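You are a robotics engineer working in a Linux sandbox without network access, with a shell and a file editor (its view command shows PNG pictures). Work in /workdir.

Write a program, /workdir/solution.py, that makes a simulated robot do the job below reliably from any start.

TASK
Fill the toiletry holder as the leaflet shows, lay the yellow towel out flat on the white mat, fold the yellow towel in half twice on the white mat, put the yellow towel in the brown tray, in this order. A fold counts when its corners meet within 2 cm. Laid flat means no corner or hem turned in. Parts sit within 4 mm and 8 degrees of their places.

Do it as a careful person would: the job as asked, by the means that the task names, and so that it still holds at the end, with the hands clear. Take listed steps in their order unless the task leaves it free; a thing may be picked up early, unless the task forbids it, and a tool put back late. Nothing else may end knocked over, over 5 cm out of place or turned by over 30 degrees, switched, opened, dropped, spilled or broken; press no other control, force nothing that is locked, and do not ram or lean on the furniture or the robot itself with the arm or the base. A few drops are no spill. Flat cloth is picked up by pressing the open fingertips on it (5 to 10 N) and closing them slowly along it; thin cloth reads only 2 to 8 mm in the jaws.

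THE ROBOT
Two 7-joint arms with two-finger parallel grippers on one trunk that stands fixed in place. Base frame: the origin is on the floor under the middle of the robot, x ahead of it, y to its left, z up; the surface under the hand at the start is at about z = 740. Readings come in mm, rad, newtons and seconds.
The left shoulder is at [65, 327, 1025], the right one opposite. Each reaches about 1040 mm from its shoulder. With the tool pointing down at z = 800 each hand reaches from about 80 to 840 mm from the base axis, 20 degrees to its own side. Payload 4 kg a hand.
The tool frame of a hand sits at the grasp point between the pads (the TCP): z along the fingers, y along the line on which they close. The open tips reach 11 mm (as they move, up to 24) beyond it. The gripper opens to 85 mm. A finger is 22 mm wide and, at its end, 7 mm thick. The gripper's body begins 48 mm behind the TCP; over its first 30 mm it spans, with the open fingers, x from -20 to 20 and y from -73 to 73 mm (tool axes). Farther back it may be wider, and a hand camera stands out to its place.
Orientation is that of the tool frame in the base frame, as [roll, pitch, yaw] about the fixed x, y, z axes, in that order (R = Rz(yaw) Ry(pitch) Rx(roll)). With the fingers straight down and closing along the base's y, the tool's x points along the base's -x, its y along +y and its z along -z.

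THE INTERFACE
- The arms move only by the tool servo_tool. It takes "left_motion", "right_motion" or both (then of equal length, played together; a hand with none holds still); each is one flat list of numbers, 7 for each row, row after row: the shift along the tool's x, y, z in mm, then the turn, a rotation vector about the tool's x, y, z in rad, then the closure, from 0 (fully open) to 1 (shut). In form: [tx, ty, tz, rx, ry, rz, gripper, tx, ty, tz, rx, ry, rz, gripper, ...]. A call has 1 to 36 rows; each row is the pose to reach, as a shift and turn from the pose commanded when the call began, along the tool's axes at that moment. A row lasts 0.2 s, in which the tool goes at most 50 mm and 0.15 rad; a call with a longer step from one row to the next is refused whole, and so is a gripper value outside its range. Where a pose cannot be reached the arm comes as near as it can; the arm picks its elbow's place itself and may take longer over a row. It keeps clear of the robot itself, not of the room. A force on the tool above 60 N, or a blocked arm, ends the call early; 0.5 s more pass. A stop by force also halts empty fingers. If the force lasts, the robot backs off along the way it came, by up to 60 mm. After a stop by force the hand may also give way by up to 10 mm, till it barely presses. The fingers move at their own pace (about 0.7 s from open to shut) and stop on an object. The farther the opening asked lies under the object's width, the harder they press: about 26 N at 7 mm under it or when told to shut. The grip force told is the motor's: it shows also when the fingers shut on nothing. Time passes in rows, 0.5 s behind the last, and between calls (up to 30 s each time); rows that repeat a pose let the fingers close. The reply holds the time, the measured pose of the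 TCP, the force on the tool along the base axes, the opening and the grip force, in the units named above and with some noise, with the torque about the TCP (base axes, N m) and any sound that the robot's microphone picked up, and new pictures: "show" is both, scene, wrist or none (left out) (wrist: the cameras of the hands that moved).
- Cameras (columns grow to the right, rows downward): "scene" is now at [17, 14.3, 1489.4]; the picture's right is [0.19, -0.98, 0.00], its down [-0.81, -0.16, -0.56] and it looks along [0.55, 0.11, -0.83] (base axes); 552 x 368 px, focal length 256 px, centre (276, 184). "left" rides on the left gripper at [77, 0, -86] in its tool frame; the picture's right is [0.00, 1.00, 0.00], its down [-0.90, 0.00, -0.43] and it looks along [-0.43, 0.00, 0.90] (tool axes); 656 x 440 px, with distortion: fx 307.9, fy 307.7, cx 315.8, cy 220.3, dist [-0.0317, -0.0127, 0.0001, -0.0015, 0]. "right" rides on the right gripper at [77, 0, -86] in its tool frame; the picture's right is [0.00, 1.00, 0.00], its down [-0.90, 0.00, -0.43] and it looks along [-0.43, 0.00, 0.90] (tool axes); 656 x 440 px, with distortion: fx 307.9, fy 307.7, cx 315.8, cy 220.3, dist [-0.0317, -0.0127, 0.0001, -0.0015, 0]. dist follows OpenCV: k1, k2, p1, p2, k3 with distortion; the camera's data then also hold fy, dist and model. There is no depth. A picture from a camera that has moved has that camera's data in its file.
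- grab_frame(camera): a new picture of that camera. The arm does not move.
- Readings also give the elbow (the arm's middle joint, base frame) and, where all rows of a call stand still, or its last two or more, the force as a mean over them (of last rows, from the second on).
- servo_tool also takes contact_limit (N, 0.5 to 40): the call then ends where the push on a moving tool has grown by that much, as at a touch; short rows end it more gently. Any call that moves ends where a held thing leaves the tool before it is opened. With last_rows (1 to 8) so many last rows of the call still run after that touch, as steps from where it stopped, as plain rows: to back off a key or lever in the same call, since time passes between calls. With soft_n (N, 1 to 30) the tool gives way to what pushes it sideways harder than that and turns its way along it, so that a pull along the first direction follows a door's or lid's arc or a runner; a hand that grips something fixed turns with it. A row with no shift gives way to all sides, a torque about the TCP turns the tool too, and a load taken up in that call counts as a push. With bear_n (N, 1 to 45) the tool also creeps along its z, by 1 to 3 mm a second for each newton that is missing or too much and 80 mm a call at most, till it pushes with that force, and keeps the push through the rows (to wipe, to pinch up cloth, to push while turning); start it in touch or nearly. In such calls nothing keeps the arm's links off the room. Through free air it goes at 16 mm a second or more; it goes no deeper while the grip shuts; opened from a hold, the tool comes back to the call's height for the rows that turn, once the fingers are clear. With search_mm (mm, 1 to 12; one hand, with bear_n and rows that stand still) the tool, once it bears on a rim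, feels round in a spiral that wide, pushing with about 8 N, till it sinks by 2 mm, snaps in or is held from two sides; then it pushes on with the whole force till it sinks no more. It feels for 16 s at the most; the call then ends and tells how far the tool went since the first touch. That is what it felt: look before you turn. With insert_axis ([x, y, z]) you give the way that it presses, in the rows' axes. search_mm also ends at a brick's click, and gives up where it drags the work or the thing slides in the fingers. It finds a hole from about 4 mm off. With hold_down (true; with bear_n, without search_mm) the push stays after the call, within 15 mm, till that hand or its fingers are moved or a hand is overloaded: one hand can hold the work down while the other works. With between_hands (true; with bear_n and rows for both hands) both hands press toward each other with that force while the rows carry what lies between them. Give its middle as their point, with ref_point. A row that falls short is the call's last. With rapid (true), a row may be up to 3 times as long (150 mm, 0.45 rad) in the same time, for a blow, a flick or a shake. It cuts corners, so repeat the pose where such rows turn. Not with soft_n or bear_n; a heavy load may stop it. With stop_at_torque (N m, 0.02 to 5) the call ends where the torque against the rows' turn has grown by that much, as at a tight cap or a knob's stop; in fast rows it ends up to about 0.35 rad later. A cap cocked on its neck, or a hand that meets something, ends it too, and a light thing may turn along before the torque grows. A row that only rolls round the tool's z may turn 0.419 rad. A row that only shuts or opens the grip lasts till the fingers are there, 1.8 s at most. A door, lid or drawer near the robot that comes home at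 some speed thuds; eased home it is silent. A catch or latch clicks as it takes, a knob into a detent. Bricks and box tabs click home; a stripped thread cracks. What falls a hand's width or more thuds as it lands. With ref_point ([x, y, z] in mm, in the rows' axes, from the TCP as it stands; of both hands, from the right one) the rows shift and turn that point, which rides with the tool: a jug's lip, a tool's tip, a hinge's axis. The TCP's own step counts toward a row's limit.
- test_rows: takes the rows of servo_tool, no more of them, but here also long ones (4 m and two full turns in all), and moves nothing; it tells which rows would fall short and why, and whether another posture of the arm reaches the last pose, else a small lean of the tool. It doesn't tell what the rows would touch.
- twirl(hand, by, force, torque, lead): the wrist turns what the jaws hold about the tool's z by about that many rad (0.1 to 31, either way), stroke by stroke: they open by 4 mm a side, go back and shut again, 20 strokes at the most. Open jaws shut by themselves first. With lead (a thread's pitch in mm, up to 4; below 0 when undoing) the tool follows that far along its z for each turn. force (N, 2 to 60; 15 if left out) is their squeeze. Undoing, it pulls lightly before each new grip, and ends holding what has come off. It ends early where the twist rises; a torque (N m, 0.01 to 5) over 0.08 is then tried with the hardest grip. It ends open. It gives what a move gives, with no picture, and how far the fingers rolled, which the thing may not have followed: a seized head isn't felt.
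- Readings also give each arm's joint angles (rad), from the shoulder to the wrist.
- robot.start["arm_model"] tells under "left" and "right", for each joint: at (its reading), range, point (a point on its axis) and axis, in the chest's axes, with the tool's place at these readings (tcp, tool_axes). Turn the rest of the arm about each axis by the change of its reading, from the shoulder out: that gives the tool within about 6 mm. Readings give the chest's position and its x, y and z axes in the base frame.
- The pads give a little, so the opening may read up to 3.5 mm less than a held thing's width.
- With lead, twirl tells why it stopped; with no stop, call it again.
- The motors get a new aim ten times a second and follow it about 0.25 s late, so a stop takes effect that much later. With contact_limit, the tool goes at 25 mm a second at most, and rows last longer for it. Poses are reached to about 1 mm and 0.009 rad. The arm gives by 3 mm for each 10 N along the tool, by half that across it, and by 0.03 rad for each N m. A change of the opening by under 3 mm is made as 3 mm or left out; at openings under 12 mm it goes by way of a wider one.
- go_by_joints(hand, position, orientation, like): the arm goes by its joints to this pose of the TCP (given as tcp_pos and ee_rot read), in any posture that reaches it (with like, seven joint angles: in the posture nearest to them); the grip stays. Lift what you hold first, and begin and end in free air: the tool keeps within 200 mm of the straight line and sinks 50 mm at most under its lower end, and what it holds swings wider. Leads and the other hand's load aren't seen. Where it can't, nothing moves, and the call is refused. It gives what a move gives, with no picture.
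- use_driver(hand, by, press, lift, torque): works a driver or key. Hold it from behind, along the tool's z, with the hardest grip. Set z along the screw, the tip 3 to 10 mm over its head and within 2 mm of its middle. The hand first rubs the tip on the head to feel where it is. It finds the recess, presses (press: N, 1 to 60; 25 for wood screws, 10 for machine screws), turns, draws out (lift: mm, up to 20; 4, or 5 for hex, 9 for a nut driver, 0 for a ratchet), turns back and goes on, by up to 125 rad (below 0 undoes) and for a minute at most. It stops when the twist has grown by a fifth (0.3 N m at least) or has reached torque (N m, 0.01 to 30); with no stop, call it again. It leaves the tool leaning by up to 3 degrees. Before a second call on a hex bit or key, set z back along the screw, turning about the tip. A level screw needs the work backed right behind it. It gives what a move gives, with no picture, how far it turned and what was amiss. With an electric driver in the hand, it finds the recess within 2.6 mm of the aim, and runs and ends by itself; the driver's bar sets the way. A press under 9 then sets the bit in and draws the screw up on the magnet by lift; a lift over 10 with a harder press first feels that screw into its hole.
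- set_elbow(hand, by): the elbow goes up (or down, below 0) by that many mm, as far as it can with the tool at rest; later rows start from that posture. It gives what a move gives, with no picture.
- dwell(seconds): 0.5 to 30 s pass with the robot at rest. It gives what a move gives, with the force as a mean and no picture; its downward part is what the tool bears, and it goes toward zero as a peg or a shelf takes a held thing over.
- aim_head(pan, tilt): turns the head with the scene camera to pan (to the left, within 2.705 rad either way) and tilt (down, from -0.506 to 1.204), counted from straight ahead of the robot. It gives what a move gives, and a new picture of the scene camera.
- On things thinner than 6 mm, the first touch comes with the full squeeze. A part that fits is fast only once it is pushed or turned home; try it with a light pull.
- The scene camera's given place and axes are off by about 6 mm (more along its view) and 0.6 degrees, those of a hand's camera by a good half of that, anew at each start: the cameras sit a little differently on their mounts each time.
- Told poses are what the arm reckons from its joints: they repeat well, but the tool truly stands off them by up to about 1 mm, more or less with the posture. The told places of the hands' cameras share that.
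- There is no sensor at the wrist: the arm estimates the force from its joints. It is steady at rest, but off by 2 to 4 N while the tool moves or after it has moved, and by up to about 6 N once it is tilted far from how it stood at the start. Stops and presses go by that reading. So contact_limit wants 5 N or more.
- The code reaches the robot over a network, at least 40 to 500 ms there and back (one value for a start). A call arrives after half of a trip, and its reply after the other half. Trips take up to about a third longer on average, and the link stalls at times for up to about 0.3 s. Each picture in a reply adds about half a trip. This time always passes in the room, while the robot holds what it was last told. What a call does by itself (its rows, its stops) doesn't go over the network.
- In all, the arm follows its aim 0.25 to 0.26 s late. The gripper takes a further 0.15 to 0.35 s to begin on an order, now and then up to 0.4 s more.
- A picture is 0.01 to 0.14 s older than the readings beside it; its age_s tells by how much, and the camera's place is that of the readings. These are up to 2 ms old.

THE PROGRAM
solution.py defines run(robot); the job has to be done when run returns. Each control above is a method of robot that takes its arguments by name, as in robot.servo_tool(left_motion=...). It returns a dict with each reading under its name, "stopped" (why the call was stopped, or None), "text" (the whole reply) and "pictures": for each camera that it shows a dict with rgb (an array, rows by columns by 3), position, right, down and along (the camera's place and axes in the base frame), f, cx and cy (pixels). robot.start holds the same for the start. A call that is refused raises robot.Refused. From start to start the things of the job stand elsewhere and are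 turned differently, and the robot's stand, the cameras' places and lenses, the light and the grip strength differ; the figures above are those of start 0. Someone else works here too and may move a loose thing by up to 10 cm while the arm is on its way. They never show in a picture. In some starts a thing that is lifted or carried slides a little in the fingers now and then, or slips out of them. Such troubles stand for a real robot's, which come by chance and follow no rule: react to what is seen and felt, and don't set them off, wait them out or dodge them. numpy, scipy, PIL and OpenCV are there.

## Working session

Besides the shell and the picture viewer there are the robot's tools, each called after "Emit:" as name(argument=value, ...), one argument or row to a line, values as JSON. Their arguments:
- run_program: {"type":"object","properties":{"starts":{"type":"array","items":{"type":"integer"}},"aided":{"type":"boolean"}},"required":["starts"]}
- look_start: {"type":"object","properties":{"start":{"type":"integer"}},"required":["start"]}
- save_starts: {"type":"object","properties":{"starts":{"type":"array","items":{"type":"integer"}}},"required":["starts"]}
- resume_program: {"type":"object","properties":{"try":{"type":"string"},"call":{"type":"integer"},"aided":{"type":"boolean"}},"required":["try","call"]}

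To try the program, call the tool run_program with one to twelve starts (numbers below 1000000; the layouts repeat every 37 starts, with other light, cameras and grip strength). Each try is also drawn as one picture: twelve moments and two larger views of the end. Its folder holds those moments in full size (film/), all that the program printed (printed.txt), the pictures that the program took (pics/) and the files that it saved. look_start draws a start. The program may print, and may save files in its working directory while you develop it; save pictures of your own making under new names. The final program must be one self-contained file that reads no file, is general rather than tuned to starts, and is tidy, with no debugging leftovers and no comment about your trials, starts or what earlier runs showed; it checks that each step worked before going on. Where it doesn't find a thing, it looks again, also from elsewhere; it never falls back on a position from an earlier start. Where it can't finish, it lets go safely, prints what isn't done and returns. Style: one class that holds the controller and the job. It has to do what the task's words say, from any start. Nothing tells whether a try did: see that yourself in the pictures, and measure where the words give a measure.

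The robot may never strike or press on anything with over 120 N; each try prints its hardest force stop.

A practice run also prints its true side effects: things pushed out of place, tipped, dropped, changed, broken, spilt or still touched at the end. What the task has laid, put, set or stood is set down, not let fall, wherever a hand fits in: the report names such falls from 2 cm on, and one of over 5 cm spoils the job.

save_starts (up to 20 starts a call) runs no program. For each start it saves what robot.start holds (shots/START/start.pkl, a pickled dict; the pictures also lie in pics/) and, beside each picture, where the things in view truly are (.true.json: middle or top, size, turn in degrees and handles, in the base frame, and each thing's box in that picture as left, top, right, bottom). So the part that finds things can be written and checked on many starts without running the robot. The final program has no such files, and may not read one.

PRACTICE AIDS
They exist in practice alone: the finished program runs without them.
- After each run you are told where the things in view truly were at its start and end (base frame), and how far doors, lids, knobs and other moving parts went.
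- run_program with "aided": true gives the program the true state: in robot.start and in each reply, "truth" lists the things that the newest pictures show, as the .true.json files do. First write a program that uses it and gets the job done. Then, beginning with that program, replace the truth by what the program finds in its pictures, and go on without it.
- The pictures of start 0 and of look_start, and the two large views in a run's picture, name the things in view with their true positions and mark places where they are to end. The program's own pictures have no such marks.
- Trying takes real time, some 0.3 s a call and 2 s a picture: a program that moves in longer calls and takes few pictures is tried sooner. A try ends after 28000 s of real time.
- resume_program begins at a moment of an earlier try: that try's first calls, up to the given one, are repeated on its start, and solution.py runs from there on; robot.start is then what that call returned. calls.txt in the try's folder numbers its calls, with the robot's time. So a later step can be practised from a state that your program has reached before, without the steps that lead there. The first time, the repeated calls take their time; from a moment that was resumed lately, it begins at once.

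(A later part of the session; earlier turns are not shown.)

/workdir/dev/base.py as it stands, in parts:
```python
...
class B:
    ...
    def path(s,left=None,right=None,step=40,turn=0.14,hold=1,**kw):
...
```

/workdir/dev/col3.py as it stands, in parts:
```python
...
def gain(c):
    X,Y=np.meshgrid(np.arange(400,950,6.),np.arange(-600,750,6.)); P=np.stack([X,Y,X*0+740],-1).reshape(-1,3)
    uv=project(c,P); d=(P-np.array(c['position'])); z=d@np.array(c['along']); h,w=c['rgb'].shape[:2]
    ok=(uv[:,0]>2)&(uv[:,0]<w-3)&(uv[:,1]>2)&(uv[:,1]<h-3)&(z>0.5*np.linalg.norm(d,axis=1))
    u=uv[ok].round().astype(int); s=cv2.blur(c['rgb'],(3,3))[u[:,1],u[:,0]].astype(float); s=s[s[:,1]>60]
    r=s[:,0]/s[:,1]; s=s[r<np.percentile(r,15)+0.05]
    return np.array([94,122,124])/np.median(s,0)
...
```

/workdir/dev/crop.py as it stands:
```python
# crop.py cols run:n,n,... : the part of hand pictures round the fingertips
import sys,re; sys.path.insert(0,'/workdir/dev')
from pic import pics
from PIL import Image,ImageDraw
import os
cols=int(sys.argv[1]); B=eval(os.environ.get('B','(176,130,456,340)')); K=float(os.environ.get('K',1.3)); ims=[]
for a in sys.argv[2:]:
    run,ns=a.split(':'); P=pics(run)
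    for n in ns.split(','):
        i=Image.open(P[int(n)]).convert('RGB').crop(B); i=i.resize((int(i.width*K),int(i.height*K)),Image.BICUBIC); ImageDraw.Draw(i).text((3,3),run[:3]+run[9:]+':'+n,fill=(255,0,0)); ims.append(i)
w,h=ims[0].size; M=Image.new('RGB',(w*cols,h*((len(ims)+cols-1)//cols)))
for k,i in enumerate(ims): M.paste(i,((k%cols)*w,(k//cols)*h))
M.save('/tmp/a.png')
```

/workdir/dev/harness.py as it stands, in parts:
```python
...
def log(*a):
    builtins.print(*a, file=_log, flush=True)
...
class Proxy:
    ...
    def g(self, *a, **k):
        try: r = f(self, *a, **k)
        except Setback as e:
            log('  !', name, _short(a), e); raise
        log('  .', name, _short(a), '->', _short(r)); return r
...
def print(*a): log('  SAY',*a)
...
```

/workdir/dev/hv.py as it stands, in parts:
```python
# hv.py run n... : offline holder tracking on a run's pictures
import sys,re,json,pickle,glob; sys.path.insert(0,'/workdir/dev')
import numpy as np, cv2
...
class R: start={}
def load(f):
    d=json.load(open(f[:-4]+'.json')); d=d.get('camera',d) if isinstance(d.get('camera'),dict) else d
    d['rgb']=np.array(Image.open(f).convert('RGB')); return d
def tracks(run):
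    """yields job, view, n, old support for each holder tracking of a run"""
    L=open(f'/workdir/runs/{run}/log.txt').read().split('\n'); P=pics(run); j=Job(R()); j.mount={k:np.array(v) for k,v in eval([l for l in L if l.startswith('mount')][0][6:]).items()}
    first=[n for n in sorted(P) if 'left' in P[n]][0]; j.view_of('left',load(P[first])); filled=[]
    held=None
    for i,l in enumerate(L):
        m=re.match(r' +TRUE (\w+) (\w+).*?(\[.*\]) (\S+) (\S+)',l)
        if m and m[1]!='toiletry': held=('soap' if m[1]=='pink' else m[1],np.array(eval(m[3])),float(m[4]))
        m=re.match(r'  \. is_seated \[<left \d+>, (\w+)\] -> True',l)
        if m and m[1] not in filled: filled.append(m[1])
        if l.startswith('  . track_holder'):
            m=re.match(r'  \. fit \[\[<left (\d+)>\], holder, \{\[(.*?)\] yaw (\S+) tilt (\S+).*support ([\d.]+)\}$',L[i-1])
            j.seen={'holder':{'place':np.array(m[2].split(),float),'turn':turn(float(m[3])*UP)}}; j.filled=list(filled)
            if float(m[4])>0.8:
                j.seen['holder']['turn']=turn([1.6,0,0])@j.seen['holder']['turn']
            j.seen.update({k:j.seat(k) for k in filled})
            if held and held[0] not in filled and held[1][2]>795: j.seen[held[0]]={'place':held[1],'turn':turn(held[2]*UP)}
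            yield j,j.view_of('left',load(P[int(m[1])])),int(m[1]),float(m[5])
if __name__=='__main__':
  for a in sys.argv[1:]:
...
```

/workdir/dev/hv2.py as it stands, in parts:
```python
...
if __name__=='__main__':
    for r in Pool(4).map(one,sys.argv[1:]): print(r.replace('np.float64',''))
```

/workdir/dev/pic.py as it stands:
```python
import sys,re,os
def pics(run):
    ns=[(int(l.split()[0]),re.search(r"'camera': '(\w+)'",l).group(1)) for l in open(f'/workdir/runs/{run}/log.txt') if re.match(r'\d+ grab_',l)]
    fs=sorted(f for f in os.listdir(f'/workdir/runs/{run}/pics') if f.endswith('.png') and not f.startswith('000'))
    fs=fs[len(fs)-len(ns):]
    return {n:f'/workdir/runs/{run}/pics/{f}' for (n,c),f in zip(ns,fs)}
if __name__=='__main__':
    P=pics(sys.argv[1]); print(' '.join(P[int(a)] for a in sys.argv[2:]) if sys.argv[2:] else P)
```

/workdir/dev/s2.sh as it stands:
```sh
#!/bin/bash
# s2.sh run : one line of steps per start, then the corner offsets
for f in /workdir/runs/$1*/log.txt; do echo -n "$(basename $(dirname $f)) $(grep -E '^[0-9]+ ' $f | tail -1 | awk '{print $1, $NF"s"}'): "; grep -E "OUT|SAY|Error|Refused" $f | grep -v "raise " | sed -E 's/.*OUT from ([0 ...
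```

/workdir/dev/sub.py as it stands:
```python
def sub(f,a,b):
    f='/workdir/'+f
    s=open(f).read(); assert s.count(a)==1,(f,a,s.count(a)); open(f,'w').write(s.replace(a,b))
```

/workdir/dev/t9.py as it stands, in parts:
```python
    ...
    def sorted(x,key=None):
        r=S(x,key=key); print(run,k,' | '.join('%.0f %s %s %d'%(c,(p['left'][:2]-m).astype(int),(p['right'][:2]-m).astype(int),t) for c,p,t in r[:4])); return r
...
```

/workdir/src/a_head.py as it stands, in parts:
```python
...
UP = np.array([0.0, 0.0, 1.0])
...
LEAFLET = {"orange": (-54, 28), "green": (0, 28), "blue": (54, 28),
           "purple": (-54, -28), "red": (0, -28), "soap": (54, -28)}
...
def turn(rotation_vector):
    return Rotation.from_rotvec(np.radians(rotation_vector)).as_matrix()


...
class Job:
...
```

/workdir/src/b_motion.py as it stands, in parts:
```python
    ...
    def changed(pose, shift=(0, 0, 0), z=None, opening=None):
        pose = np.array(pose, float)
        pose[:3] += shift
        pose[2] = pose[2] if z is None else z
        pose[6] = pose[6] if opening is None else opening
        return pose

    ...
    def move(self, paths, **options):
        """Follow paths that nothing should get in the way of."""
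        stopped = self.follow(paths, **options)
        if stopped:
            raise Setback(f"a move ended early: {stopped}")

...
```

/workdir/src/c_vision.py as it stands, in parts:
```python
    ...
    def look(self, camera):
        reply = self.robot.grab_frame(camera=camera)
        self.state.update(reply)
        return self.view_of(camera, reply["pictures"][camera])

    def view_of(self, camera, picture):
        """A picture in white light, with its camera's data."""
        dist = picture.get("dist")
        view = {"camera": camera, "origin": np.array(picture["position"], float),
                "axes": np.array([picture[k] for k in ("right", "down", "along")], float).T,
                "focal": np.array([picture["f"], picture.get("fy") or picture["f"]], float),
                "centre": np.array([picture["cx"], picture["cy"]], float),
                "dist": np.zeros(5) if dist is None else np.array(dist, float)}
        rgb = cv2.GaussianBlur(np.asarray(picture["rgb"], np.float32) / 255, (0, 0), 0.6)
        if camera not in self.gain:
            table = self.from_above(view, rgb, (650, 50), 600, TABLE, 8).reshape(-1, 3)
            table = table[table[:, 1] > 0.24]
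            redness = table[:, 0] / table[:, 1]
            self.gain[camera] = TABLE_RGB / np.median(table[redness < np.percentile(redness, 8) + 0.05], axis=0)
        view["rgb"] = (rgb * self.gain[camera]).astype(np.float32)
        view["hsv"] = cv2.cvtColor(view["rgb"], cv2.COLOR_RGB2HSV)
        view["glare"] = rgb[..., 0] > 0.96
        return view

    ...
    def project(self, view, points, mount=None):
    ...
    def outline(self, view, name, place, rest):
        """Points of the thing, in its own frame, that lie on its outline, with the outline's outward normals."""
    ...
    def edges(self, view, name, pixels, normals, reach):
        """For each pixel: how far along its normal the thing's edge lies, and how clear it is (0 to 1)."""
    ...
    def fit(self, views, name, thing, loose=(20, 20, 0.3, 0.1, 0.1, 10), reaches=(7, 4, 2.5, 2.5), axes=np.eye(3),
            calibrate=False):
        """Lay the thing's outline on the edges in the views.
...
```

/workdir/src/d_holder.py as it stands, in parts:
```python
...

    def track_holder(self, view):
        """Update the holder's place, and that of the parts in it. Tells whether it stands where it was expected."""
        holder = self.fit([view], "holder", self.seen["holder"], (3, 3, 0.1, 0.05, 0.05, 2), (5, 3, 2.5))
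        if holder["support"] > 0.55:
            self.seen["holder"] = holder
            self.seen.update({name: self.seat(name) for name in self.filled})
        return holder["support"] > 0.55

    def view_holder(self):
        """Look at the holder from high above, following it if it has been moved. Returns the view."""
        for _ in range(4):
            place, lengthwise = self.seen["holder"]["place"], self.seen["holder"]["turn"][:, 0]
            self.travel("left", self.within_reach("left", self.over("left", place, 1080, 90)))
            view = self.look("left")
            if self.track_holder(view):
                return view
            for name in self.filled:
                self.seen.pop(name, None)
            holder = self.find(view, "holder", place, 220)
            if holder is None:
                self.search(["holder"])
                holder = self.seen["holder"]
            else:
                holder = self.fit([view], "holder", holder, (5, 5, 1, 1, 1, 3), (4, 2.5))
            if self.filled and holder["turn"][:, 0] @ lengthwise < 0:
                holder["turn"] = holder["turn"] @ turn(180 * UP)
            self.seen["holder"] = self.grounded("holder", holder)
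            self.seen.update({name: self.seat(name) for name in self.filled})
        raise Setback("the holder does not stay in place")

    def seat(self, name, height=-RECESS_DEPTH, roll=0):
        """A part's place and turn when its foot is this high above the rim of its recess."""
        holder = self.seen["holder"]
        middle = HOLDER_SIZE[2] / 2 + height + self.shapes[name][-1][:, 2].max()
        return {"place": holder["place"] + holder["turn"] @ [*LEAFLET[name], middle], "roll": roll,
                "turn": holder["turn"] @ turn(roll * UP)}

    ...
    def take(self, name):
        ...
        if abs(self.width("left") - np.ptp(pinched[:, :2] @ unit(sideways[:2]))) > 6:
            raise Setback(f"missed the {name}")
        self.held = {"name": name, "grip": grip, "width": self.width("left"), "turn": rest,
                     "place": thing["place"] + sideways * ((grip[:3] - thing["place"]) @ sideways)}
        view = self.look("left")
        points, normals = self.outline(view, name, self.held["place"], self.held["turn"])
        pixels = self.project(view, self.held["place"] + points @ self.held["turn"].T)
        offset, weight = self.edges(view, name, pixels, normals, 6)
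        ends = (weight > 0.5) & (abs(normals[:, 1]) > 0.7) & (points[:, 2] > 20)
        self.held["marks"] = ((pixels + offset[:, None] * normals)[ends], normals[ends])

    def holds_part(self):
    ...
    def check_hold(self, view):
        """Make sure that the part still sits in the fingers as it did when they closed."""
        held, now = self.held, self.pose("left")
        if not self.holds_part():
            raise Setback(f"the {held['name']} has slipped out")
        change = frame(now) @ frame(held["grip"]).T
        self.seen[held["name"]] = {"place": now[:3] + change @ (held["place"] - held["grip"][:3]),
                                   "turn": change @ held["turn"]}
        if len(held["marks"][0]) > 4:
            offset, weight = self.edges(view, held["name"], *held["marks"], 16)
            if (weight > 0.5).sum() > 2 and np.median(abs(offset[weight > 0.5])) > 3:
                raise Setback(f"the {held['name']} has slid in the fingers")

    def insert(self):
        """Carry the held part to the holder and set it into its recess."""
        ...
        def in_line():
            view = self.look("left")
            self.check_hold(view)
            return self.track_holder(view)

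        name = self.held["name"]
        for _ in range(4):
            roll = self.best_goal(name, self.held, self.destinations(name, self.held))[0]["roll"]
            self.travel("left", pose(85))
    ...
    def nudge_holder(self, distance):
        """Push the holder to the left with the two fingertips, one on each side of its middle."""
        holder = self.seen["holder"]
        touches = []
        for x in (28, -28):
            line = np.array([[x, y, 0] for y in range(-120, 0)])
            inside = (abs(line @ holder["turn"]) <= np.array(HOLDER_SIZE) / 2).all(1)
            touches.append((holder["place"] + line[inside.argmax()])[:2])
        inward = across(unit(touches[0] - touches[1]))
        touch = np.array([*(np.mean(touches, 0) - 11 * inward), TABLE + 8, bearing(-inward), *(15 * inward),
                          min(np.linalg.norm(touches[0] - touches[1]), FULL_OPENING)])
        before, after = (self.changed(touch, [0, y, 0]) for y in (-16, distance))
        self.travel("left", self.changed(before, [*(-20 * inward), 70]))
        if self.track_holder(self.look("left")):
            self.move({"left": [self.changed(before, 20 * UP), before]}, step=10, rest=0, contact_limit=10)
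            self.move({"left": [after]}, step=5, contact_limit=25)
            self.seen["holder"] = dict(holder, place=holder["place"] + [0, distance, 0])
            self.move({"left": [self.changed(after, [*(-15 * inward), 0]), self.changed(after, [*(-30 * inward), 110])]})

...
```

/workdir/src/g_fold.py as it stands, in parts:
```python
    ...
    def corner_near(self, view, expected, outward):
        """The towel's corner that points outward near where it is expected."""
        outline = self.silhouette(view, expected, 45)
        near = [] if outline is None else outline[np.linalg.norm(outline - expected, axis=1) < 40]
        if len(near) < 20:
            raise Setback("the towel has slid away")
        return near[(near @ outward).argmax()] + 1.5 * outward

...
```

View /tmp/a.png

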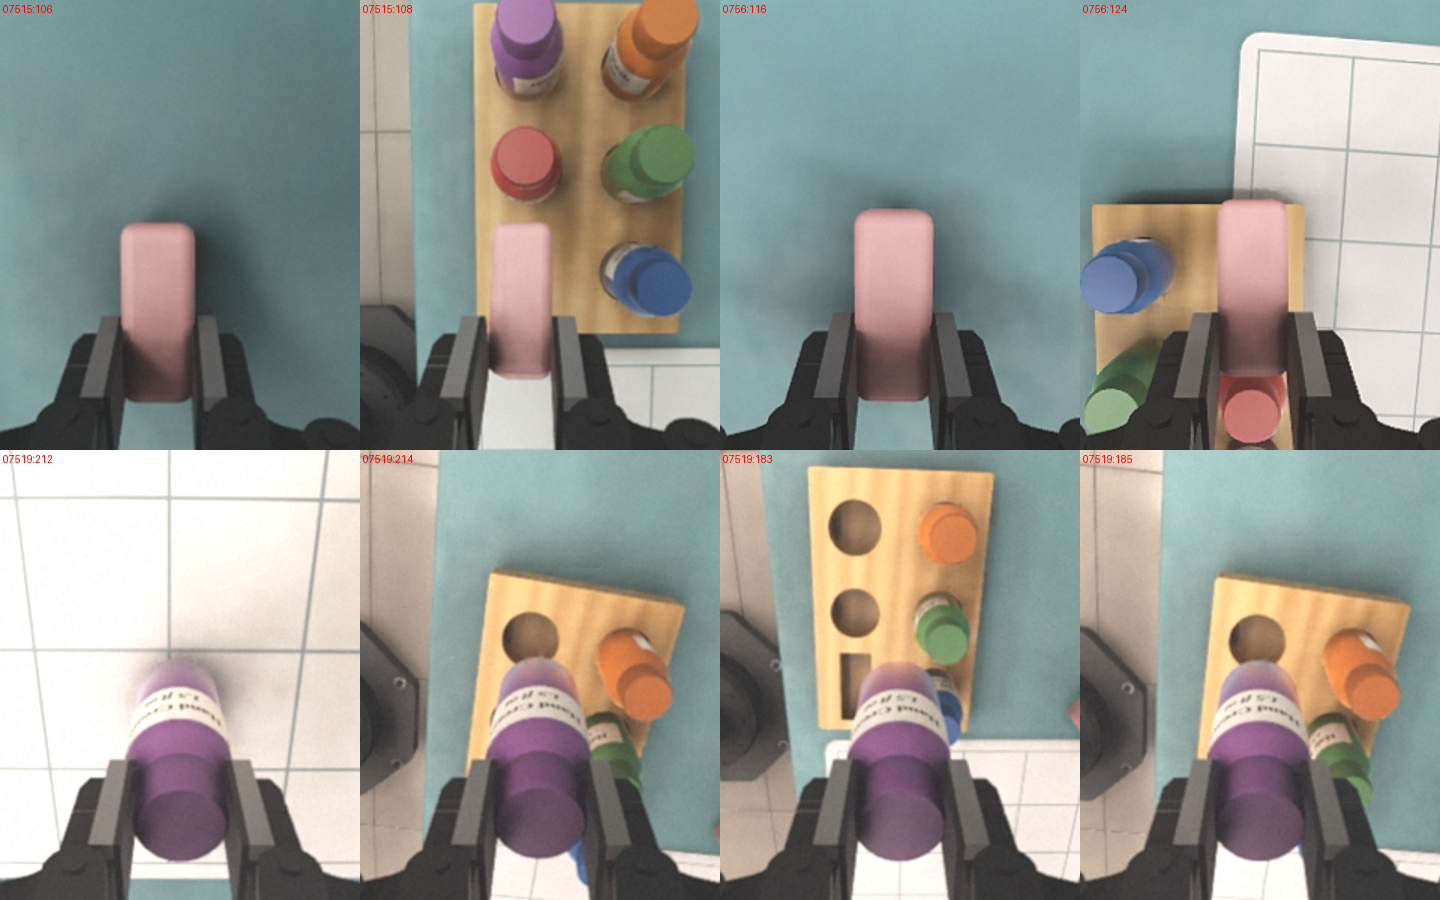

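```bash
cd /workdir && cat > dev/hc.py <<'EOF'
# hc.py runs : offline hold check; yields (job, name, view at grasp, held place/turn, later views with true slide)
import sys,re,json,pickle,glob; sys.path.insert(0,'/workdir/dev')
from hv import *
def cases(run):
    L=open(f'/workdir/runs/{run}/log.txt').read().split('\n'); P=pics(run); j=Job(R()); ms=[l for l in L if l.startswith('mount')]
    if not ms: return
    j.mount={k:np.array(v) for k,v in eval(ms[0][6:]).items()}
    first=[n for n in sorted(P) if 'left' in P[n]][0]; j.view_of('left',load(P[first]))
    cur=None; last=None; fit=None; tilt={}
    for i,l in enumerate(L):
        m=re.match(r' +TRUE (\w+) (\w+).*?(\[.*\]) (\S+) (\S+)',l)
        if m and m[1]!='toiletry': tilt['soap' if m[1]=='pink' else m[1]]=(eval(m[3]),float(m[5]))
        m=re.match(r'(\d+) grab_',l)
        if m: last=int(m[1])
        m=re.match(r'  \. fit \[\[<left \d+>, <left \d+>\], (\w+), .*-> \{\[(.*?)\] yaw (\S+) tilt (\S+)',l)
        if m: fit=(m[1],np.array(m[2].split(),float),float(m[3]),float(m[4]))
        m=re.match(r'  \. take \[(\w+)\] -> None',l)
        if m: cur=dict(name=m[1],n0=last,fit=fit,seen=[last]) if fit[3]<20 else None
        if cur and (l.startswith('  . track_holder') or 'has slid' in l) and last not in cur['seen'] and tilt.get(cur['name'],([0,0,0],0))[0][2]>785:
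            cur['seen'].append(last); yield j,cur,P,last,tilt.get(cur['name'])
        if l.startswith(('  . insert','  ! insert','  . set_down')): cur=None
def marks(j,cur,P):
    v=j.view_of('left',load(P[cur['n0']])); name,place,yaw,_=cur['fit']; T=turn(yaw*UP); j.seen={}
    points,normals=j.outline(v,name,place,T); pixels=j.project(v,place+points@T.T); off,w=j.edges(v,name,pixels,normals,6)
    ends=(w>.5)&(abs(normals[:,1])>.7)&(points[:,2]>20)
    return v,(pixels+off[:,None]*normals)[ends],normals[ends]
if __name__=='__main__':
  for a in sys.argv[1:]:
    run,ns=a.split(':'); ns=eval('['+ns+']')
    for j,cur,P,n,t in cases(run):
        if n in ns:
            v0,px,nr=marks(j,cur,P); v=j.view_of('left',load(P[n])); off,w=j.edges(v,cur['name'],px,nr,16)
            print(run,n,cur['name'],t); print(np.c_[px,nr[:,1],off,w].round(1).T)
EOF
python3 dev/hc.py 075_start19:214,216,269 075_start15:108 075_start6:124 2>&1 | cut -c1-200;  B="(200,40,440,340)" K=1.5 python3 dev/crop.py 4 075_start19:212,216,269,288
```

```text
075_start19 214 purple ([446.0, 442.0, 896.0], 1.0)
[[342.2 340.3 338.  335.8 332.9 330.4 327.5 324.9 322.  319.4 316.5 313.9
  311.  308.6 301.4 299.4]
 [306.2 307.7 309.7 310.8 311.7 312.3 312.9 313.1 313.5 313.8 313.4 313.
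  312.9 312.  308.4 306.9]
 [  0.8   0.8   0.9   0.9   0.9   0.9   1.    1.    1.    1.    1.    1.
    1.    1.    0.9   0.9]
 [ -4.1  -3.7  -3.1  -2.3  -1.7  -1.7  -1.1  -1.3  -1.4  -1.8  -1.7  -1.9
   -1.3  -1.1  -1.4  -1.4]
 [  0.9   0.9   1.    0.8   0.7   0.6   0.7   0.7   0.7   0.7   0.9   0.8
    0.7   0.8   0.9   0.8]]
075_start19 216 purple ([443.0, 439.0, 834.0], 1.0)
[[342.2 340.3 338.  335.8 332.9 330.4 327.5 324.9 322.  319.4 316.5 313.9
  311.  308.6 301.4 299.4]
 [306.2 307.7 309.7 310.8 311.7 312.3 312.9 313.1 313.5 313.8 313.4 313.
  312.9 312.  308.4 306.9]
 [  0.8   0.8   0.9   0.9   0.9   0.9   1.    1.    1.    1.    1.    1.
    1.    1.    0.9   0.9]
 [ -4.4  -4.5  -5.   -4.9  -4.7  -4.5  -4.1  -4.   -4.3  -4.3  -4.1  -4.
   -4.2  -3.9  -2.9  -3. ]
 [  1.    0.9   1.    1.    1.    1.    1.    1.    1.    1.    1.    1.
    1.    1.    0.9   0.9]]
075_start19 269 purple ([443.0, 440.0, 833.0], 0.0)
[[342.  340.  338.1 335.7 333.3 330.8 328.1 325.6 322.8 320.2 317.4 314.8
  312.1 309.7 307.  304.6 302.3 300.4 298.6]
 [306.1 307.5 309.5 310.3 311.8 312.2 313.1 313.6 313.8 313.8 313.9 313.5
  313.  312.2 311.9 311.1 309.8 308.1 306.4]
 [  0.8   0.8   0.9   0.9   0.9   0.9   1.    1.    1.    1.    1.    1.
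    1.    1.    0.9   0.9   0.9   0.9   0.8]
 [ -3.7  -3.9  -4.2  -4.   -4.5  -4.1  -4.1  -4.3  -4.   -4.   -4.   -4.3
   -3.9  -3.1  -3.2  -3.3  -3.1  -3.   -2.6]
 [  0.9   1.    1.    1.    1.    1.    1.    1.    1.    1.    1.    1.
    1.    1.    1.    1.    1.    0.9   0.9]]
Traceback (most recent call last):
  File "/workdir/dev/hc.py", line 32, in <module>
    v0,px,nr=marks(j,cur,P); v=j.view_of('left',load(P[n])); off,w=j.edges(v,cur['name'],px,nr,16)
                                                                   ~~~~~~~^^^^^^^^^^^^^^^^^^^^^^^^
  File "<string>", line 485, in edges
  File "<string>", line 329, in sample
cv2.error: OpenCV(4.12.0) /io/opencv/modules/imgproc/src/imgwarp.cpp:1703: error: (-215:Assertion failed) !_map1.empty() in function 'remap'
```

View /tmp/a.png

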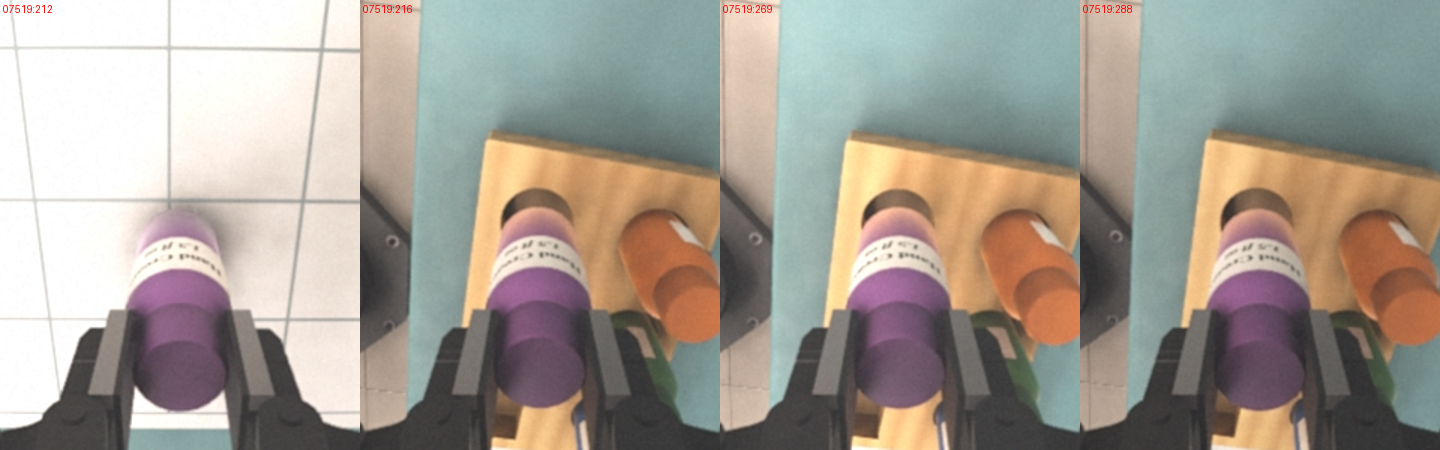

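```bash
cd /workdir && grep -l "\. take \[" runs/*/log.txt | sed 's#runs/##; s#/log.txt##' | tr '\n' ' ' | cut -c1-1500; echo; grep -c "has slid in" runs/*/log.txt | grep -v ":0" | tr '\n' ' '; ls runs/075_start15/pics | head -5; nproc
```

```text
028_start0 028_start13 028_start27 028_start6 029_start1 029_start10 029_start16 029_start2 029_start27 029_start29 029_start3 029_start6 030_start10 030_start2 030_start27 030_start29 030_start40 030_start45 044_start0 044_start25 044_start27 044_start31 044_start33 044_start6 053_start10 053_start14 053_start3 053_start7 075_start1 075_start12 075_start13 075_start15 075_start16 075_start17 075_start19 075_start6 

runs/075_start19/log.txt:6 000_left.json
000_left.png
000_right.json
000_right.png
000_scene.json
2
```

```bash
cd /workdir && cat > dev/hc2.py <<'EOF'
import sys; sys.path.insert(0,'/workdir/dev')
from hc import *
def cam(f,p):
    d=json.load(open(f[:-4]+'.json')); d=d.get('camera',d) if isinstance(d.get('camera'),dict) else d
    return (np.array(p)-d['position'])@np.array([d['right'],d['down'],d['along']]).T
out=[]
for f in sorted(glob.glob('/workdir/runs/0[2-9]*/log.txt')):
    run=f.split('/')[-2]
    if '. take [' not in open(f).read(): continue
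    try:
      for j,cur,P,n,t in cases(run):
        if t is None: continue
        sl=np.linalg.norm((cam(P[n],t[0])-cam(P[cur['n0']],cur['fit'][1]))[1:])
        out.append(dict(run=run,n=n,n0=cur['n0'],fit=cur['fit'],f0=P[cur['n0']],f=P[n],slide=sl,tilt=t[1],gain=j.gain['left'],mount=j.mount))
    except Exception as e: print(run,repr(e))
pickle.dump(out,open('/tmp/hc.pkl','wb')); print(len(out))
for o in out:
    if o['slide']>4 or o['tilt']>4: print(o['run'],o['n0'],o['n'],o['fit'][0],round(o['slide'],1),o['tilt'])
EOF
python3 dev/hc2.py | cut -c1-100 | head -70
```

```text
030_start10 TypeError("'NoneType' object is not subscriptable")
030_start2 TypeError("'NoneType' object is not subscriptable")
030_start27 TypeError("'NoneType' object is not subscriptable")
030_start29 TypeError("'NoneType' object is not subscriptable")
030_start40 TypeError("'NoneType' object is not subscriptable")
030_start45 TypeError("'NoneType' object is not subscriptable")
514
029_start1 15 19 orange 40.6 0.0
029_start1 15 21 orange 40.6 1.0
029_start1 30 34 green 41.3 1.0
029_start1 30 36 green 41.9 1.0
029_start1 46 50 blue 40.8 1.0
029_start1 46 52 blue 40.5 1.0
029_start1 61 67 purple 38.4 0.0
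029_start1 61 71 purple 38.5 0.0
029_start1 82 86 red 42.4 0.0
029_start1 82 88 red 42.8 1.0
029_start1 97 101 soap 41.7 0.0
029_start1 97 103 soap 42.1 0.0
029_start10 31 35 orange 41.6 1.0
029_start10 31 37 orange 42.3 0.0
029_start10 31 39 orange 41.9 2.0
029_start10 64 68 green 41.5 2.0
029_start10 64 70 green 41.0 1.0
029_start16 15 19 orange 42.6 2.0
029_start16 15 21 orange 42.6 1.0
029_start16 30 34 green 41.6 1.0
029_start16 30 36 green 41.2 7.0
029_start16 46 50 blue 42.4 1.0
029_start16 46 52 blue 41.8 1.0
029_start16 61 65 purple 42.2 1.0
029_start16 61 67 purple 42.7 1.0
029_start16 77 81 red 41.0 1.0
029_start16 77 83 red 40.2 1.0
029_start16 92 96 soap 41.3 2.0
029_start16 92 98 soap 40.9 2.0
029_start2 15 19 orange 39.3 0.0
029_start2 15 21 orange 39.6 0.0
029_start2 30 34 green 41.3 1.0
029_start2 30 36 green 41.7 1.0
029_start2 45 49 blue 41.7 0.0
029_start2 45 51 blue 41.3 0.0
029_start2 61 67 purple 41.8 0.0
029_start2 61 71 purple 41.7 0.0
029_start2 84 90 purple 37.2 0.0
029_start2 84 94 purple 36.7 0.0
029_start2 107 113 purple 39.5 1.0
029_start2 107 117 purple 39.3 0.0
029_start2 130 136 purple 37.7 0.0
029_start2 130 140 purple 37.4 1.0
029_start2 153 159 purple 39.5 0.0
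029_start2 153 163 purple 39.3 0.0
029_start2 176 182 purple 36.9 0.0
029_start2 176 186 purple 36.7 0.0
029_start2 199 205 purple 37.2 1.0
029_start2 199 209 purple 36.7 0.0
029_start2 222 228 purple 37.1 0.0
029_start2 222 232 purple 37.4 1.0
029_start27 15 19 orange 42.4 1.0
029_start27 15 21 orange 42.7 1.0
029_start27 30 34 green 45.3 0.0
029_start27 30 36 green 45.1 1.0
029_start27 45 49 blue 43.2 1.0
029_start27 45 51 blue 43.0 7.0
029_start29 15 19 orange 43.3 0.0
029_start29 15 21 orange 43.1 0.0
029_start29 30 34 green 42.4 0.0
029_start29 30 36 green 42.9 0.0
029_start29 45 49 blue 46.0 1.0
029_start29 45 51 blue 46.5 2.0
```

```bash
cd /workdir && python3 - <<'EOF'
import re
s=open('dev/hc2.py').read()
s=s.replace("        if t is None: continue\n","        if t is None: continue\n        if cur['fit'][1][2]<750: cur['fit'][1][2]+=22.5 if cur['name']=='soap' else 43\n")
s=s.replace("o['slide']>4 or o['tilt']>4","o['slide']>5 or o['tilt']>4").replace("print(run,repr(e))","pass")
open('dev/hc2.py','w').write(s)
EOF
python3 dev/hc2.py | cut -c1-100 | head -70 | tr '\n' ';'
```

```text
514;029_start1 15 19 orange 40.6 0.0;029_start1 15 21 orange 40.6 1.0;029_start1 30 34 green 41.3 1.0;029_start1 30 36 green 41.9 1.0;029_start1 46 50 blue 40.8 1.0;029_start1 46 52 blue 40.5 1.0;029_start1 61 67 purple 38.4 0.0;029_start1 61 71 purple 38.5 0.0;029_start1 82 86 red 42.4 0.0;029_start1 82 88 red 42.8 1.0;029_start1 97 101 soap 41.7 0.0;029_start1 97 103 soap 42.1 0.0;029_start10 31 35 orange 41.6 1.0;029_start10 31 37 orange 42.3 0.0;029_start10 31 39 orange 41.9 2.0;029_start10 64 68 green 41.5 2.0;029_start10 64 70 green 41.0 1.0;029_start16 15 19 orange 42.6 2.0;029_start16 15 21 orange 42.6 1.0;029_start16 30 34 green 41.6 1.0;029_start16 30 36 green 41.2 7.0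;029_start16 46 50 blue 42.4 1.0;029_start16 46 52 blue 41.8 1.0;029_start16 61 65 purple 42.2 1.0;029_start16 61 67 purple 42.7 1.0;029_start16 77 81 red 41.0 1.0;029_start16 77 83 red 40.2 1.0;029_start16 92 96 soap 41.3 2.0;029_start16 92 98 soap 40.9 2.0;029_start2 15 19 orange 39.3 0.0;029_start2 15 21 orange 39.6 0.0;029_start2 30 34 green 41.3 1.0;029_start2 30 36 green 41.7 1.0;029_start2 45 49 blue 41.7 0.0;029_start2 45 51 blue 41.3 0.0;029_start2 61 67 purple 41.8 0.0;029_start2 61 71 purple 41.7 0.0;029_start2 84 90 purple 37.2 0.0;029_start2 84 94 purple 36.7 0.0;029_start2 107 113 purple 39.5 1.0;029_start2 107 117 purple 39.3 0.0;029_start2 130 136 purple 37.7 0.0;029_start2 130 140 purple 37.4 1.0;029_start2 153 159 purple 39.5 0.0;029_start2 153 163 purple 39.3 0.0;029_start2 176 182 purple 36.9 0.0;029_start2 176 186 purple 36.7 0.0;029_start2 199 205 purple 37.2 1.0;029_start2 199 209 purple 36.7 0.0;029_start2 222 228 purple 37.1 0.0;029_start2 222 232 purple 37.4 1.0;029_start27 15 19 orange 42.4 1.0;029_start27 15 21 orange 42.7 1.0;029_start27 30 34 green 45.3 0.0;029_start27 30 36 green 45.1 1.0;029_start27 45 49 blue 43.2 1.0;029_start27 45 51 blue 43.0 7.0;029_start29 15 19 orange 43.3 0.0;029_start29 15 21 orange 43.1 0.0;029_start29 30 34 green 42.4 0.0;029_start29 30 36 green 42.9 0.0;029_start29 45 49 blue 46.0 1.0;029_start29 45 51 blue 46.5 2.0;029_start29 60 70 purple 44.1 0.0;029_start29 60 78 purple 43.8 0.0;029_start3 15 19 orange 42.5 0.0;029_start3 15 21 orange 42.9 0.0;029_start3 30 34 green 43.3 1.0;029_start3 30 36 green 43.8 0.0;
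```

```bash
cd /workdir && python3 - <<'EOF'
import pickle,numpy as np
O=pickle.load(open('/tmp/hc.pkl','rb'))
print(O[0]['fit'],O[-1]['fit'])
O=[o for o in O if o['run'][:3]>='040']; print(len(O), np.percentile([o['slide'] for o in O],[10,50,90]))
print('; '.join('%s %d %d %s %.1f %.0f'%(o['run'],o['n0'],o['n'],o['fit'][0],o['slide'],o['tilt']) for o in O if o['slide']>5 or o['tilt']>4)[:2500])
EOF
```

```text
('orange', array([627. , 404. , 783.1]), -1.4, 0.0) ('soap', array([681. , -29.1, 762.7]), 19.5, 0.0)
421 [0.34939126 1.0952526  2.30824308]
044_start27 119 121 soap 24.9 23; 044_start27 119 123 soap 24.1 23; 075_start15 106 108 soap 21.1 21; 075_start15 106 110 soap 20.8 21; 075_start17 104 110 soap 0.8 19; 075_start17 104 116 soap 0.6 20; 075_start17 104 122 soap 0.8 20; 075_start17 104 128 soap 0.7 20; 075_start17 143 149 soap 3.0 20; 075_start17 143 155 soap 2.4 20; 075_start17 143 161 soap 2.6 20; 075_start17 143 167 soap 1.9 20; 075_start17 182 188 soap 2.4 20; 075_start17 182 194 soap 2.3 20; 075_start17 182 200 soap 2.2 20; 075_start17 182 206 soap 1.6 20; 075_start17 221 227 soap 1.9 20; 075_start17 221 233 soap 2.0 20; 075_start17 221 239 soap 1.8 21; 075_start17 221 245 soap 1.7 20; 075_start17 260 266 soap 2.1 20; 075_start17 260 272 soap 1.8 21; 075_start17 260 278 soap 2.2 20; 075_start17 260 284 soap 1.8 20; 075_start17 299 305 soap 2.0 20; 075_start17 299 311 soap 1.6 20; 075_start17 299 315 soap 1.8 20; 075_start17 299 321 soap 2.0 20; 075_start17 336 340 soap 2.2 20; 075_start17 336 344 soap 1.6 20; 075_start17 336 348 soap 2.3 20; 075_start17 336 354 soap 1.5 20; 075_start17 369 375 soap 2.2 20; 075_start17 369 381 soap 1.7 20; 075_start17 369 385 soap 2.1 20; 075_start17 369 391 soap 1.3 20; 075_start17 406 412 soap 2.3 20; 075_start17 406 418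 soap 2.3 20; 075_start17 406 424 soap 2.3 20; 075_start17 406 430 soap 2.4 20; 075_start17 445 451 soap 1.6 20; 075_start17 445 457 soap 2.5 20; 075_start17 445 463 soap 2.3 20; 075_start17 445 469 soap 2.3 20; 075_start6 116 122 soap 10.9 30; 075_start6 116 124 soap 10.6 11; 075_start6 116 126 soap 11.2 11; 075_start6 147 153 soap 0.2 24; 075_start6 147 155 soap 2.5 7; 075_start6 147 157 soap 2.4 6; 075_start6 147 159 soap 2.6 26; 075_start6 147 161 soap 2.7 7; 075_start6 147 163 soap 2.9 27; 075_start6 147 165 soap 3.0 6; 075_start6 147 167 soap 2.2 26; 075_start6 182 188 soap 2.2 20; 075_start6 182 194 soap 0.9 22; 075_start6 182 200 soap 0.4 22; 075_start6 182 206 soap 0.9 23; 075_start6 221 227 soap 2.3 20; 075_start6 221 233 soap 2.5 20; 075_start6 221 239 soap 2.2 20
```

```bash
cd /workdir && cat > dev/hc3.py <<'EOF'
import sys; sys.path.insert(0,'/workdir/dev')
from hv import *
O=[o for o in pickle.load(open('/tmp/hc.pkl','rb')) if o['run'][:3]>='040']
res=[];cache={}
for o in O:
    j=Job(R()); j.gain['left']=o['gain']; j.mount=o['mount']; name,place,yaw,_=o['fit']; T=turn(yaw*UP)
    if o['f0'] not in cache:
        v=j.view_of('left',load(o['f0']))
        points,normals=j.outline(v,name,place,T); pixels=j.project(v,place+points@T.T); off,w=j.edges(v,name,pixels,normals,8)
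        ends=(w>.3)&(normals[:,1]>.85)
        cache[o['f0']]=((pixels+off[:,None]*normals)[ends],normals[ends],(normals[:,1]>.85).sum())
    px,nr,tot=cache[o['f0']]
    if len(px)<3: res.append((o,tot,len(px),0,np.nan)); continue
    off,w=j.edges(j.view_of('left',load(o['f'])),name,px,nr,24); g=w>.3
    res.append((o,tot,len(px),g.sum(),np.median(off[g]) if g.any() else np.nan))
for name in LEAFLET:
    r=[x for x in res if x[0]['fit'][0]==name and x[0]['slide']<5]
    print(name,len(r),'no marks',sum(x[2]<3 for x in r),'no edge',sum(x[2]>=3 and x[3]<3 for x in r),np.nanpercentile([x[4] for x in r],[0,5,50,95,100]).round(1))
print([(x[0]['run'],x[0]['n'],x[0]['fit'][0],round(x[0]['slide'],1),*map(int,x[1:4]),round(float(x[4]),1)) for x in res if x[0]['slide']>5 or abs(x[4])>5.5])
print({(x[0]['run'],x[0]['n0'],x[0]['fit'][0],int(x[1])) for x in res if x[2]<3})
EOF
python3 dev/hc3.py | sed 's/np.float64//g' | cut -c1-2500
```

```text
orange 40 no marks 4 no edge 0 [-0.3 -0.1  0.2  0.9  1. ]
green 53 no marks 16 no edge 4 [-0.9 -0.5  0.7  1.1  1.2]
blue 44 no marks 6 no edge 5 [-2.9 -1.5 -0.2  0.7  1.3]
purple 59 no marks 10 no edge 2 [-4.1 -3.5 -0.   1.8  2. ]
red 36 no marks 2 no edge 1 [-0.9 -0.5  0.1  1.1  1.3]
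soap 182 no marks 45 no edge 16 [-1.1 -0.9 -0.4  0.5  0.8]
[('044_start27', 121, 'soap', (24.9), 0, 0, 0, nan), ('044_start27', 123, 'soap', (24.1), 0, 0, 0, nan), ('075_start15', 108, 'soap', (21.1), 7, 0, 0, nan), ('075_start15', 110, 'soap', (20.8), 7, 0, 0, nan), ('075_start6', 122, 'soap', (10.9), 19, 3, 3, -16.2), ('075_start6', 124, 'soap', (10.6), 19, 3, 0, nan), ('075_start6', 126, 'soap', (11.2), 19, 3, 0, nan)]
{('044_start27', 85, 'purple', 9), ('075_start15', 129, 'soap', 14), ('075_start6', 82, 'purple', 9), ('044_start27', 119, 'soap', 0), ('075_start13', 70, 'purple', 7), ('053_start14', 36, 'green', 14), ('053_start10', 104, 'soap', 3), ('044_start25', 104, 'soap', 19), ('075_start6', 147, 'soap', 21), ('075_start6', 182, 'soap', 17), ('075_start1', 36, 'green', 11), ('075_start13', 104, 'soap', 10), ('075_start13', 36, 'green', 8), ('075_start6', 221, 'soap', 18), ('075_start12', 36, 'green', 6), ('053_start7', 70, 'purple', 4), ('044_start27', 68, 'blue', 0), ('044_start33', 100, 'red', 12), ('053_start3', 36, 'green', 14), ('053_start3', 104, 'soap', 1), ('075_start17', 53, 'blue', 12), ('044_start6', 82, 'purple', 5), ('075_start15', 55, 'blue', 0), ('075_start15', 106, 'soap', 7), ('044_start27', 32, 'orange', 4), ('044_start27', 144, 'soap', 13), ('075_start6', 38, 'green', 12), ('075_start17', 19, 'orange', 12), ('044_start6', 38, 'green', 13), ('044_start27', 51, 'green', 7)}
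```

```bash
cd /workdir && sed -e 's/ends=(w>.3)&(normals\[:,1\]>.85)/ends=w>.5/; s/px,nr,24); g=w>.3/px,nr,16); g=w>.5/; s/np.median(off\[g\])/np.percentile(abs(off[g]),60)/; s/abs(x\[4\])>5.5/abs(x[4])>2.5/; s/(normals\[:,1\]>.85).sum()/len(w)/; s/pixels,normals,8)/pixels,normals,6)/' dev/hc3.py > dev/hc4.py; python3 dev/hc4.py | sed 's/np.float64//g' | cut -c1-2500
```

```text
orange 40 no marks 2 no edge 0 [0.1 0.1 0.3 0.7 0.8]
green 53 no marks 0 no edge 0 [0.2 0.3 0.9 1.3 1.6]
blue 44 no marks 0 no edge 0 [0.1 0.1 0.6 1.5 2.2]
purple 59 no marks 0 no edge 0 [0.1 0.3 1.1 2.9 4.1]
red 36 no marks 0 no edge 0 [0.1 0.1 0.3 0.6 0.6]
soap 182 no marks 0 no edge 0 [0.1 0.1 0.3 0.9 1.7]
[('044_start27', 121, 'soap', (24.9), 35, 28, 28, 5.0), ('044_start27', 123, 'soap', (24.1), 35, 28, 28, 4.9), ('075_start15', 108, 'soap', (21.1), 47, 38, 37, 6.1), ('075_start15', 110, 'soap', (20.8), 47, 38, 37, 5.9), ('075_start19', 216, 'purple', (0.6), 60, 27, 27, 4.1), ('075_start19', 269, 'purple', (0.6), 61, 29, 29, 3.9), ('075_start19', 288, 'purple', (0.7), 51, 28, 28, 3.9), ('075_start19', 319, 'purple', (1.5), 65, 30, 30, 2.7), ('075_start6', 122, 'soap', (10.9), 88, 64, 54, 3.7), ('075_start6', 124, 'soap', (10.6), 88, 64, 60, 3.0), ('075_start6', 126, 'soap', (11.2), 88, 64, 61, 3.3)]
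{('044_start27', 32, 'orange', 9)}
```

```bash
cd /workdir && python3 - <<'EOF'
import sys; sys.path.insert(0,'/workdir/dev')
from sub import sub
f='src/d_holder.py'
sub(f,'''    def track_holder(self, view):
        """Update the holder's place, and that of the parts in it. Tells whether it stands where it was expected."""
        holder = self.fit([view], "holder", self.seen["holder"], (3, 3, 0.1, 0.05, 0.05, 2), (5, 3, 2.5))
        if holder["support"] > 0.55:
            self.seen["holder"] = holder
            self.seen.update({name: self.seat(name) for name in self.filled})
        return holder["support"] > 0.55
''','''    def track_holder(self, view, share=0.68):
        """Update the places of the holder and its parts. Tells whether this share of its outline lies as expected."""
        holder = self.fit([view], "holder", self.seen["holder"], (3, 3, 0.1, 0.05, 0.05, 2), (5, 3, 2.5))
        if holder["support"] >= max(share, 0.4):
            self.seen["holder"] = holder
            self.seen.update({name: self.seat(name) for name in self.filled})
        return holder["support"] >= share
''')
sub(f,'''        for _ in range(4):
            place, lengthwise =''','''        for share in (0.68, 0.55, 0.5, 0.45):
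            place, lengthwise =''')
sub(f,'''            if self.track_holder(view):
                return view
''','''            if self.track_holder(view, share):
                return view
''')
sub(f,'''        ends = (weight > 0.5) & (abs(normals[:, 1]) > 0.7) & (points[:, 2] > 20)
        self.held["marks"] = ((pixels + offset[:, None] * normals)[ends], normals[ends])
''','''        self.held["marks"] = ((pixels + offset[:, None] * normals)[weight > 0.5], normals[weight > 0.5])
''')
sub(f,'''            if (weight > 0.5).sum() > 2 and np.median(abs(offset[weight > 0.5])) > 3:
''','''            shifts = abs(offset[weight > 0.5])
            if len(shifts) > 4 and np.percentile(shifts, 60) > (2.5 if held["name"] == "soap" else 5.5):
''')
sub(f,'''            return self.track_holder(view)

        name = self.held["name"]
        for _ in range(4):
''','''            return self.track_holder(view, share)

        name = self.held["name"]
        for share in (0.68, 0.55, 0.4, 0.2):
''')
sub(f,'''        if self.track_holder(self.look("left")):
            self.move({"left": [self.changed(before, 20''','''        if self.track_holder(self.look("left"), 0.5):
            self.move({"left": [self.changed(before, 20''')
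EOF
grep -n "points, normals = self.outline(view, name, self.held" -A4 src/d_holder.py; cat dev/gaps.py; dev/s2.sh 075 | cut -c1-330
```

```text
235:        points, normals = self.outline(view, name, self.held["place"], self.held["turn"])
236-        pixels = self.project(view, self.held["place"] + points @ self.held["turn"].T)
237-        offset, weight = self.edges(view, name, pixels, normals, 6)
238-        self.held["marks"] = ((pixels + offset[:, None] * normals)[weight > 0.5], normals[weight > 0.5])
239-
# gaps.py logs : corner offsets after each step, relative to the bottom layer
import re,sys,numpy as np
for f in sys.argv[1:]:
    T=None; out=[]
    for l in open(f):
        if 'TOWEL' in l: T=np.array(eval(l[l.index('['):l.rindex(']')+1]))
        if 'OUT' in l and T is not None:
            D=np.linalg.norm(T[:,None,:2]-T[:,:2],axis=2); g=np.sort(D[np.triu_indices(4,1)])
            if g[1]<40 and g[2]>230:
                s='F1'
                for P in (T[np.argsort(T[:,0])[:2]],T[np.argsort(T[:,0])[2:]]):
                    P=P[np.argsort(P[:,2])]; s+=' %s'%(P[1]-P[0]).tolist()
                out.append(s)
            elif g[-1]<50:
                P=T[np.argsort(T[:,2])]; out.append('F2 '+' '.join(str(p.tolist()) for p in P[1:]-P[0])+' max %.0f/%.0f'%(g[-1],np.linalg.norm(T[:,None]-T,axis=2).max()))
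    print(f.split('/')[-2],' | '.join(out).replace(', ',','))
075_start1 206 817s: 124:0.43,164x329,- 142:0.97,298x298,0 162:0.52,308x151,1 182:0.26,155x155,2 198:0.26,156x157,2 !Done. 
075_start12 210 831s: 131:0.43,164x328,- 148:0.96,295x298,0 167:0.51,305x149,1 186:0.25,154x150,2 202:0.23,133x162,- !Done. 
075_start13 224 1076s: 124:0.43,163x329,- 141:0.60,314x198,- 160:0.96,300x292,0 180:0.50,305x149,1 200:0.26,159x150,2 216:0.22,133x155,- !Done. 
075_start15 276 1263s: !the soap does not go in. 160:0.43,158x339,- 177:0.75,295x243,- 195:0.76,230x299,- 214:0.97,297x297,0 233:0.50,310x147,1 252:0.26,162x152,2 268:0.22,130x158,- !Done. 
075_start16 230 1044s: 131:0.43,164x328,- 149:0.62,311x210,- 168:0.96,299x291,0 187:0.50,303x149,1 206:0.26,159x152,2 222:0.25,144x157,2 !Done. 
075_start17 479 1892s: !the holder does not stay in place. !the holder does not stay in place. !the holder does not stay in place. !the holder does not stay in place. !the holder does not stay in place. !the holder does not stay in place. !the holder does not stay in place. !the holder does not stay in place. !the holder does no
075_start19 452 1540s: !the holder does not stay in place. !the holder does not stay in place. !the purple has slid in the fingers. !the purple has slid in the fingers. !the purple has slid in the fingers. 369:0.43,164x329,- 388:0.97,298x297,0 409:0.52,306x150,1 428:0.26,155x151,2 444:0.24,145x155,2 !Done. 
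075_start6 387 1586s: !the soap does not go in. !the holder does not stay in place. !the holder does not stay in place. 266:0.43,164x329,- 285:0.78,295x261,- 305:0.77,300x257,- 325:0.98,298x297,0 344:0.52,307x153,1 363:0.26,152x152,2 379:0.25,143x164,- !Done. 
075_start1 F1 [14,-4,16] [16,0,7] | F2 [16,0,3] [26,7,4] [16,12,16] max 27/27 | F2 [13,0,4] [18,8,6] [4,8,17] max 20/21
075_start12 F1 [14,6,15] [9,2,7] | F2 [9,1,6] [-6,2,15] [14,8,15] max 21/22 | F2 [5,-2,5] [9,3,10] [0,1,16] max 9/16
075_start13 F1 [11,-4,15] [7,2,15] | F2 [7,0,5] [11,-3,11] [0,3,22] max 13/22 | F2 [5,0,5] [10,-3,9] [0,-1,28] max 10/28
075_start15 F1 [14,-8,13] [12,3,14] | F2 [28,5,8] [10,-1,8] [9,20,29] max 28/36 | F2 [-27,-7,0] [-15,-5,2] [-6,12,23] max 28/36
075_start16 F1 [8,-3,16] [8,5,15] | F2 [21,-4,4] [7,3,4] [10,5,25] max 21/27 | F2 [-20,5,2] [-14,7,4] [-1,10,17] max 21/25
075_start17 
075_start19 F1 [14,1,16] [14,-1,6] | F2 [13,0,4] [21,4,6] [11,1,23] max 21/26 | F2 [-8,-10,5] [-4,-5,10] [-11,-15,16] max 19/25
075_start6 F1 [15,-2,15] [12,-1,7] | F2 [12,0,4] [19,5,9] [14,6,23] max 20/28 | F2 [-5,-3,6] [0,3,10] [-9,4,17] max 10/20
```

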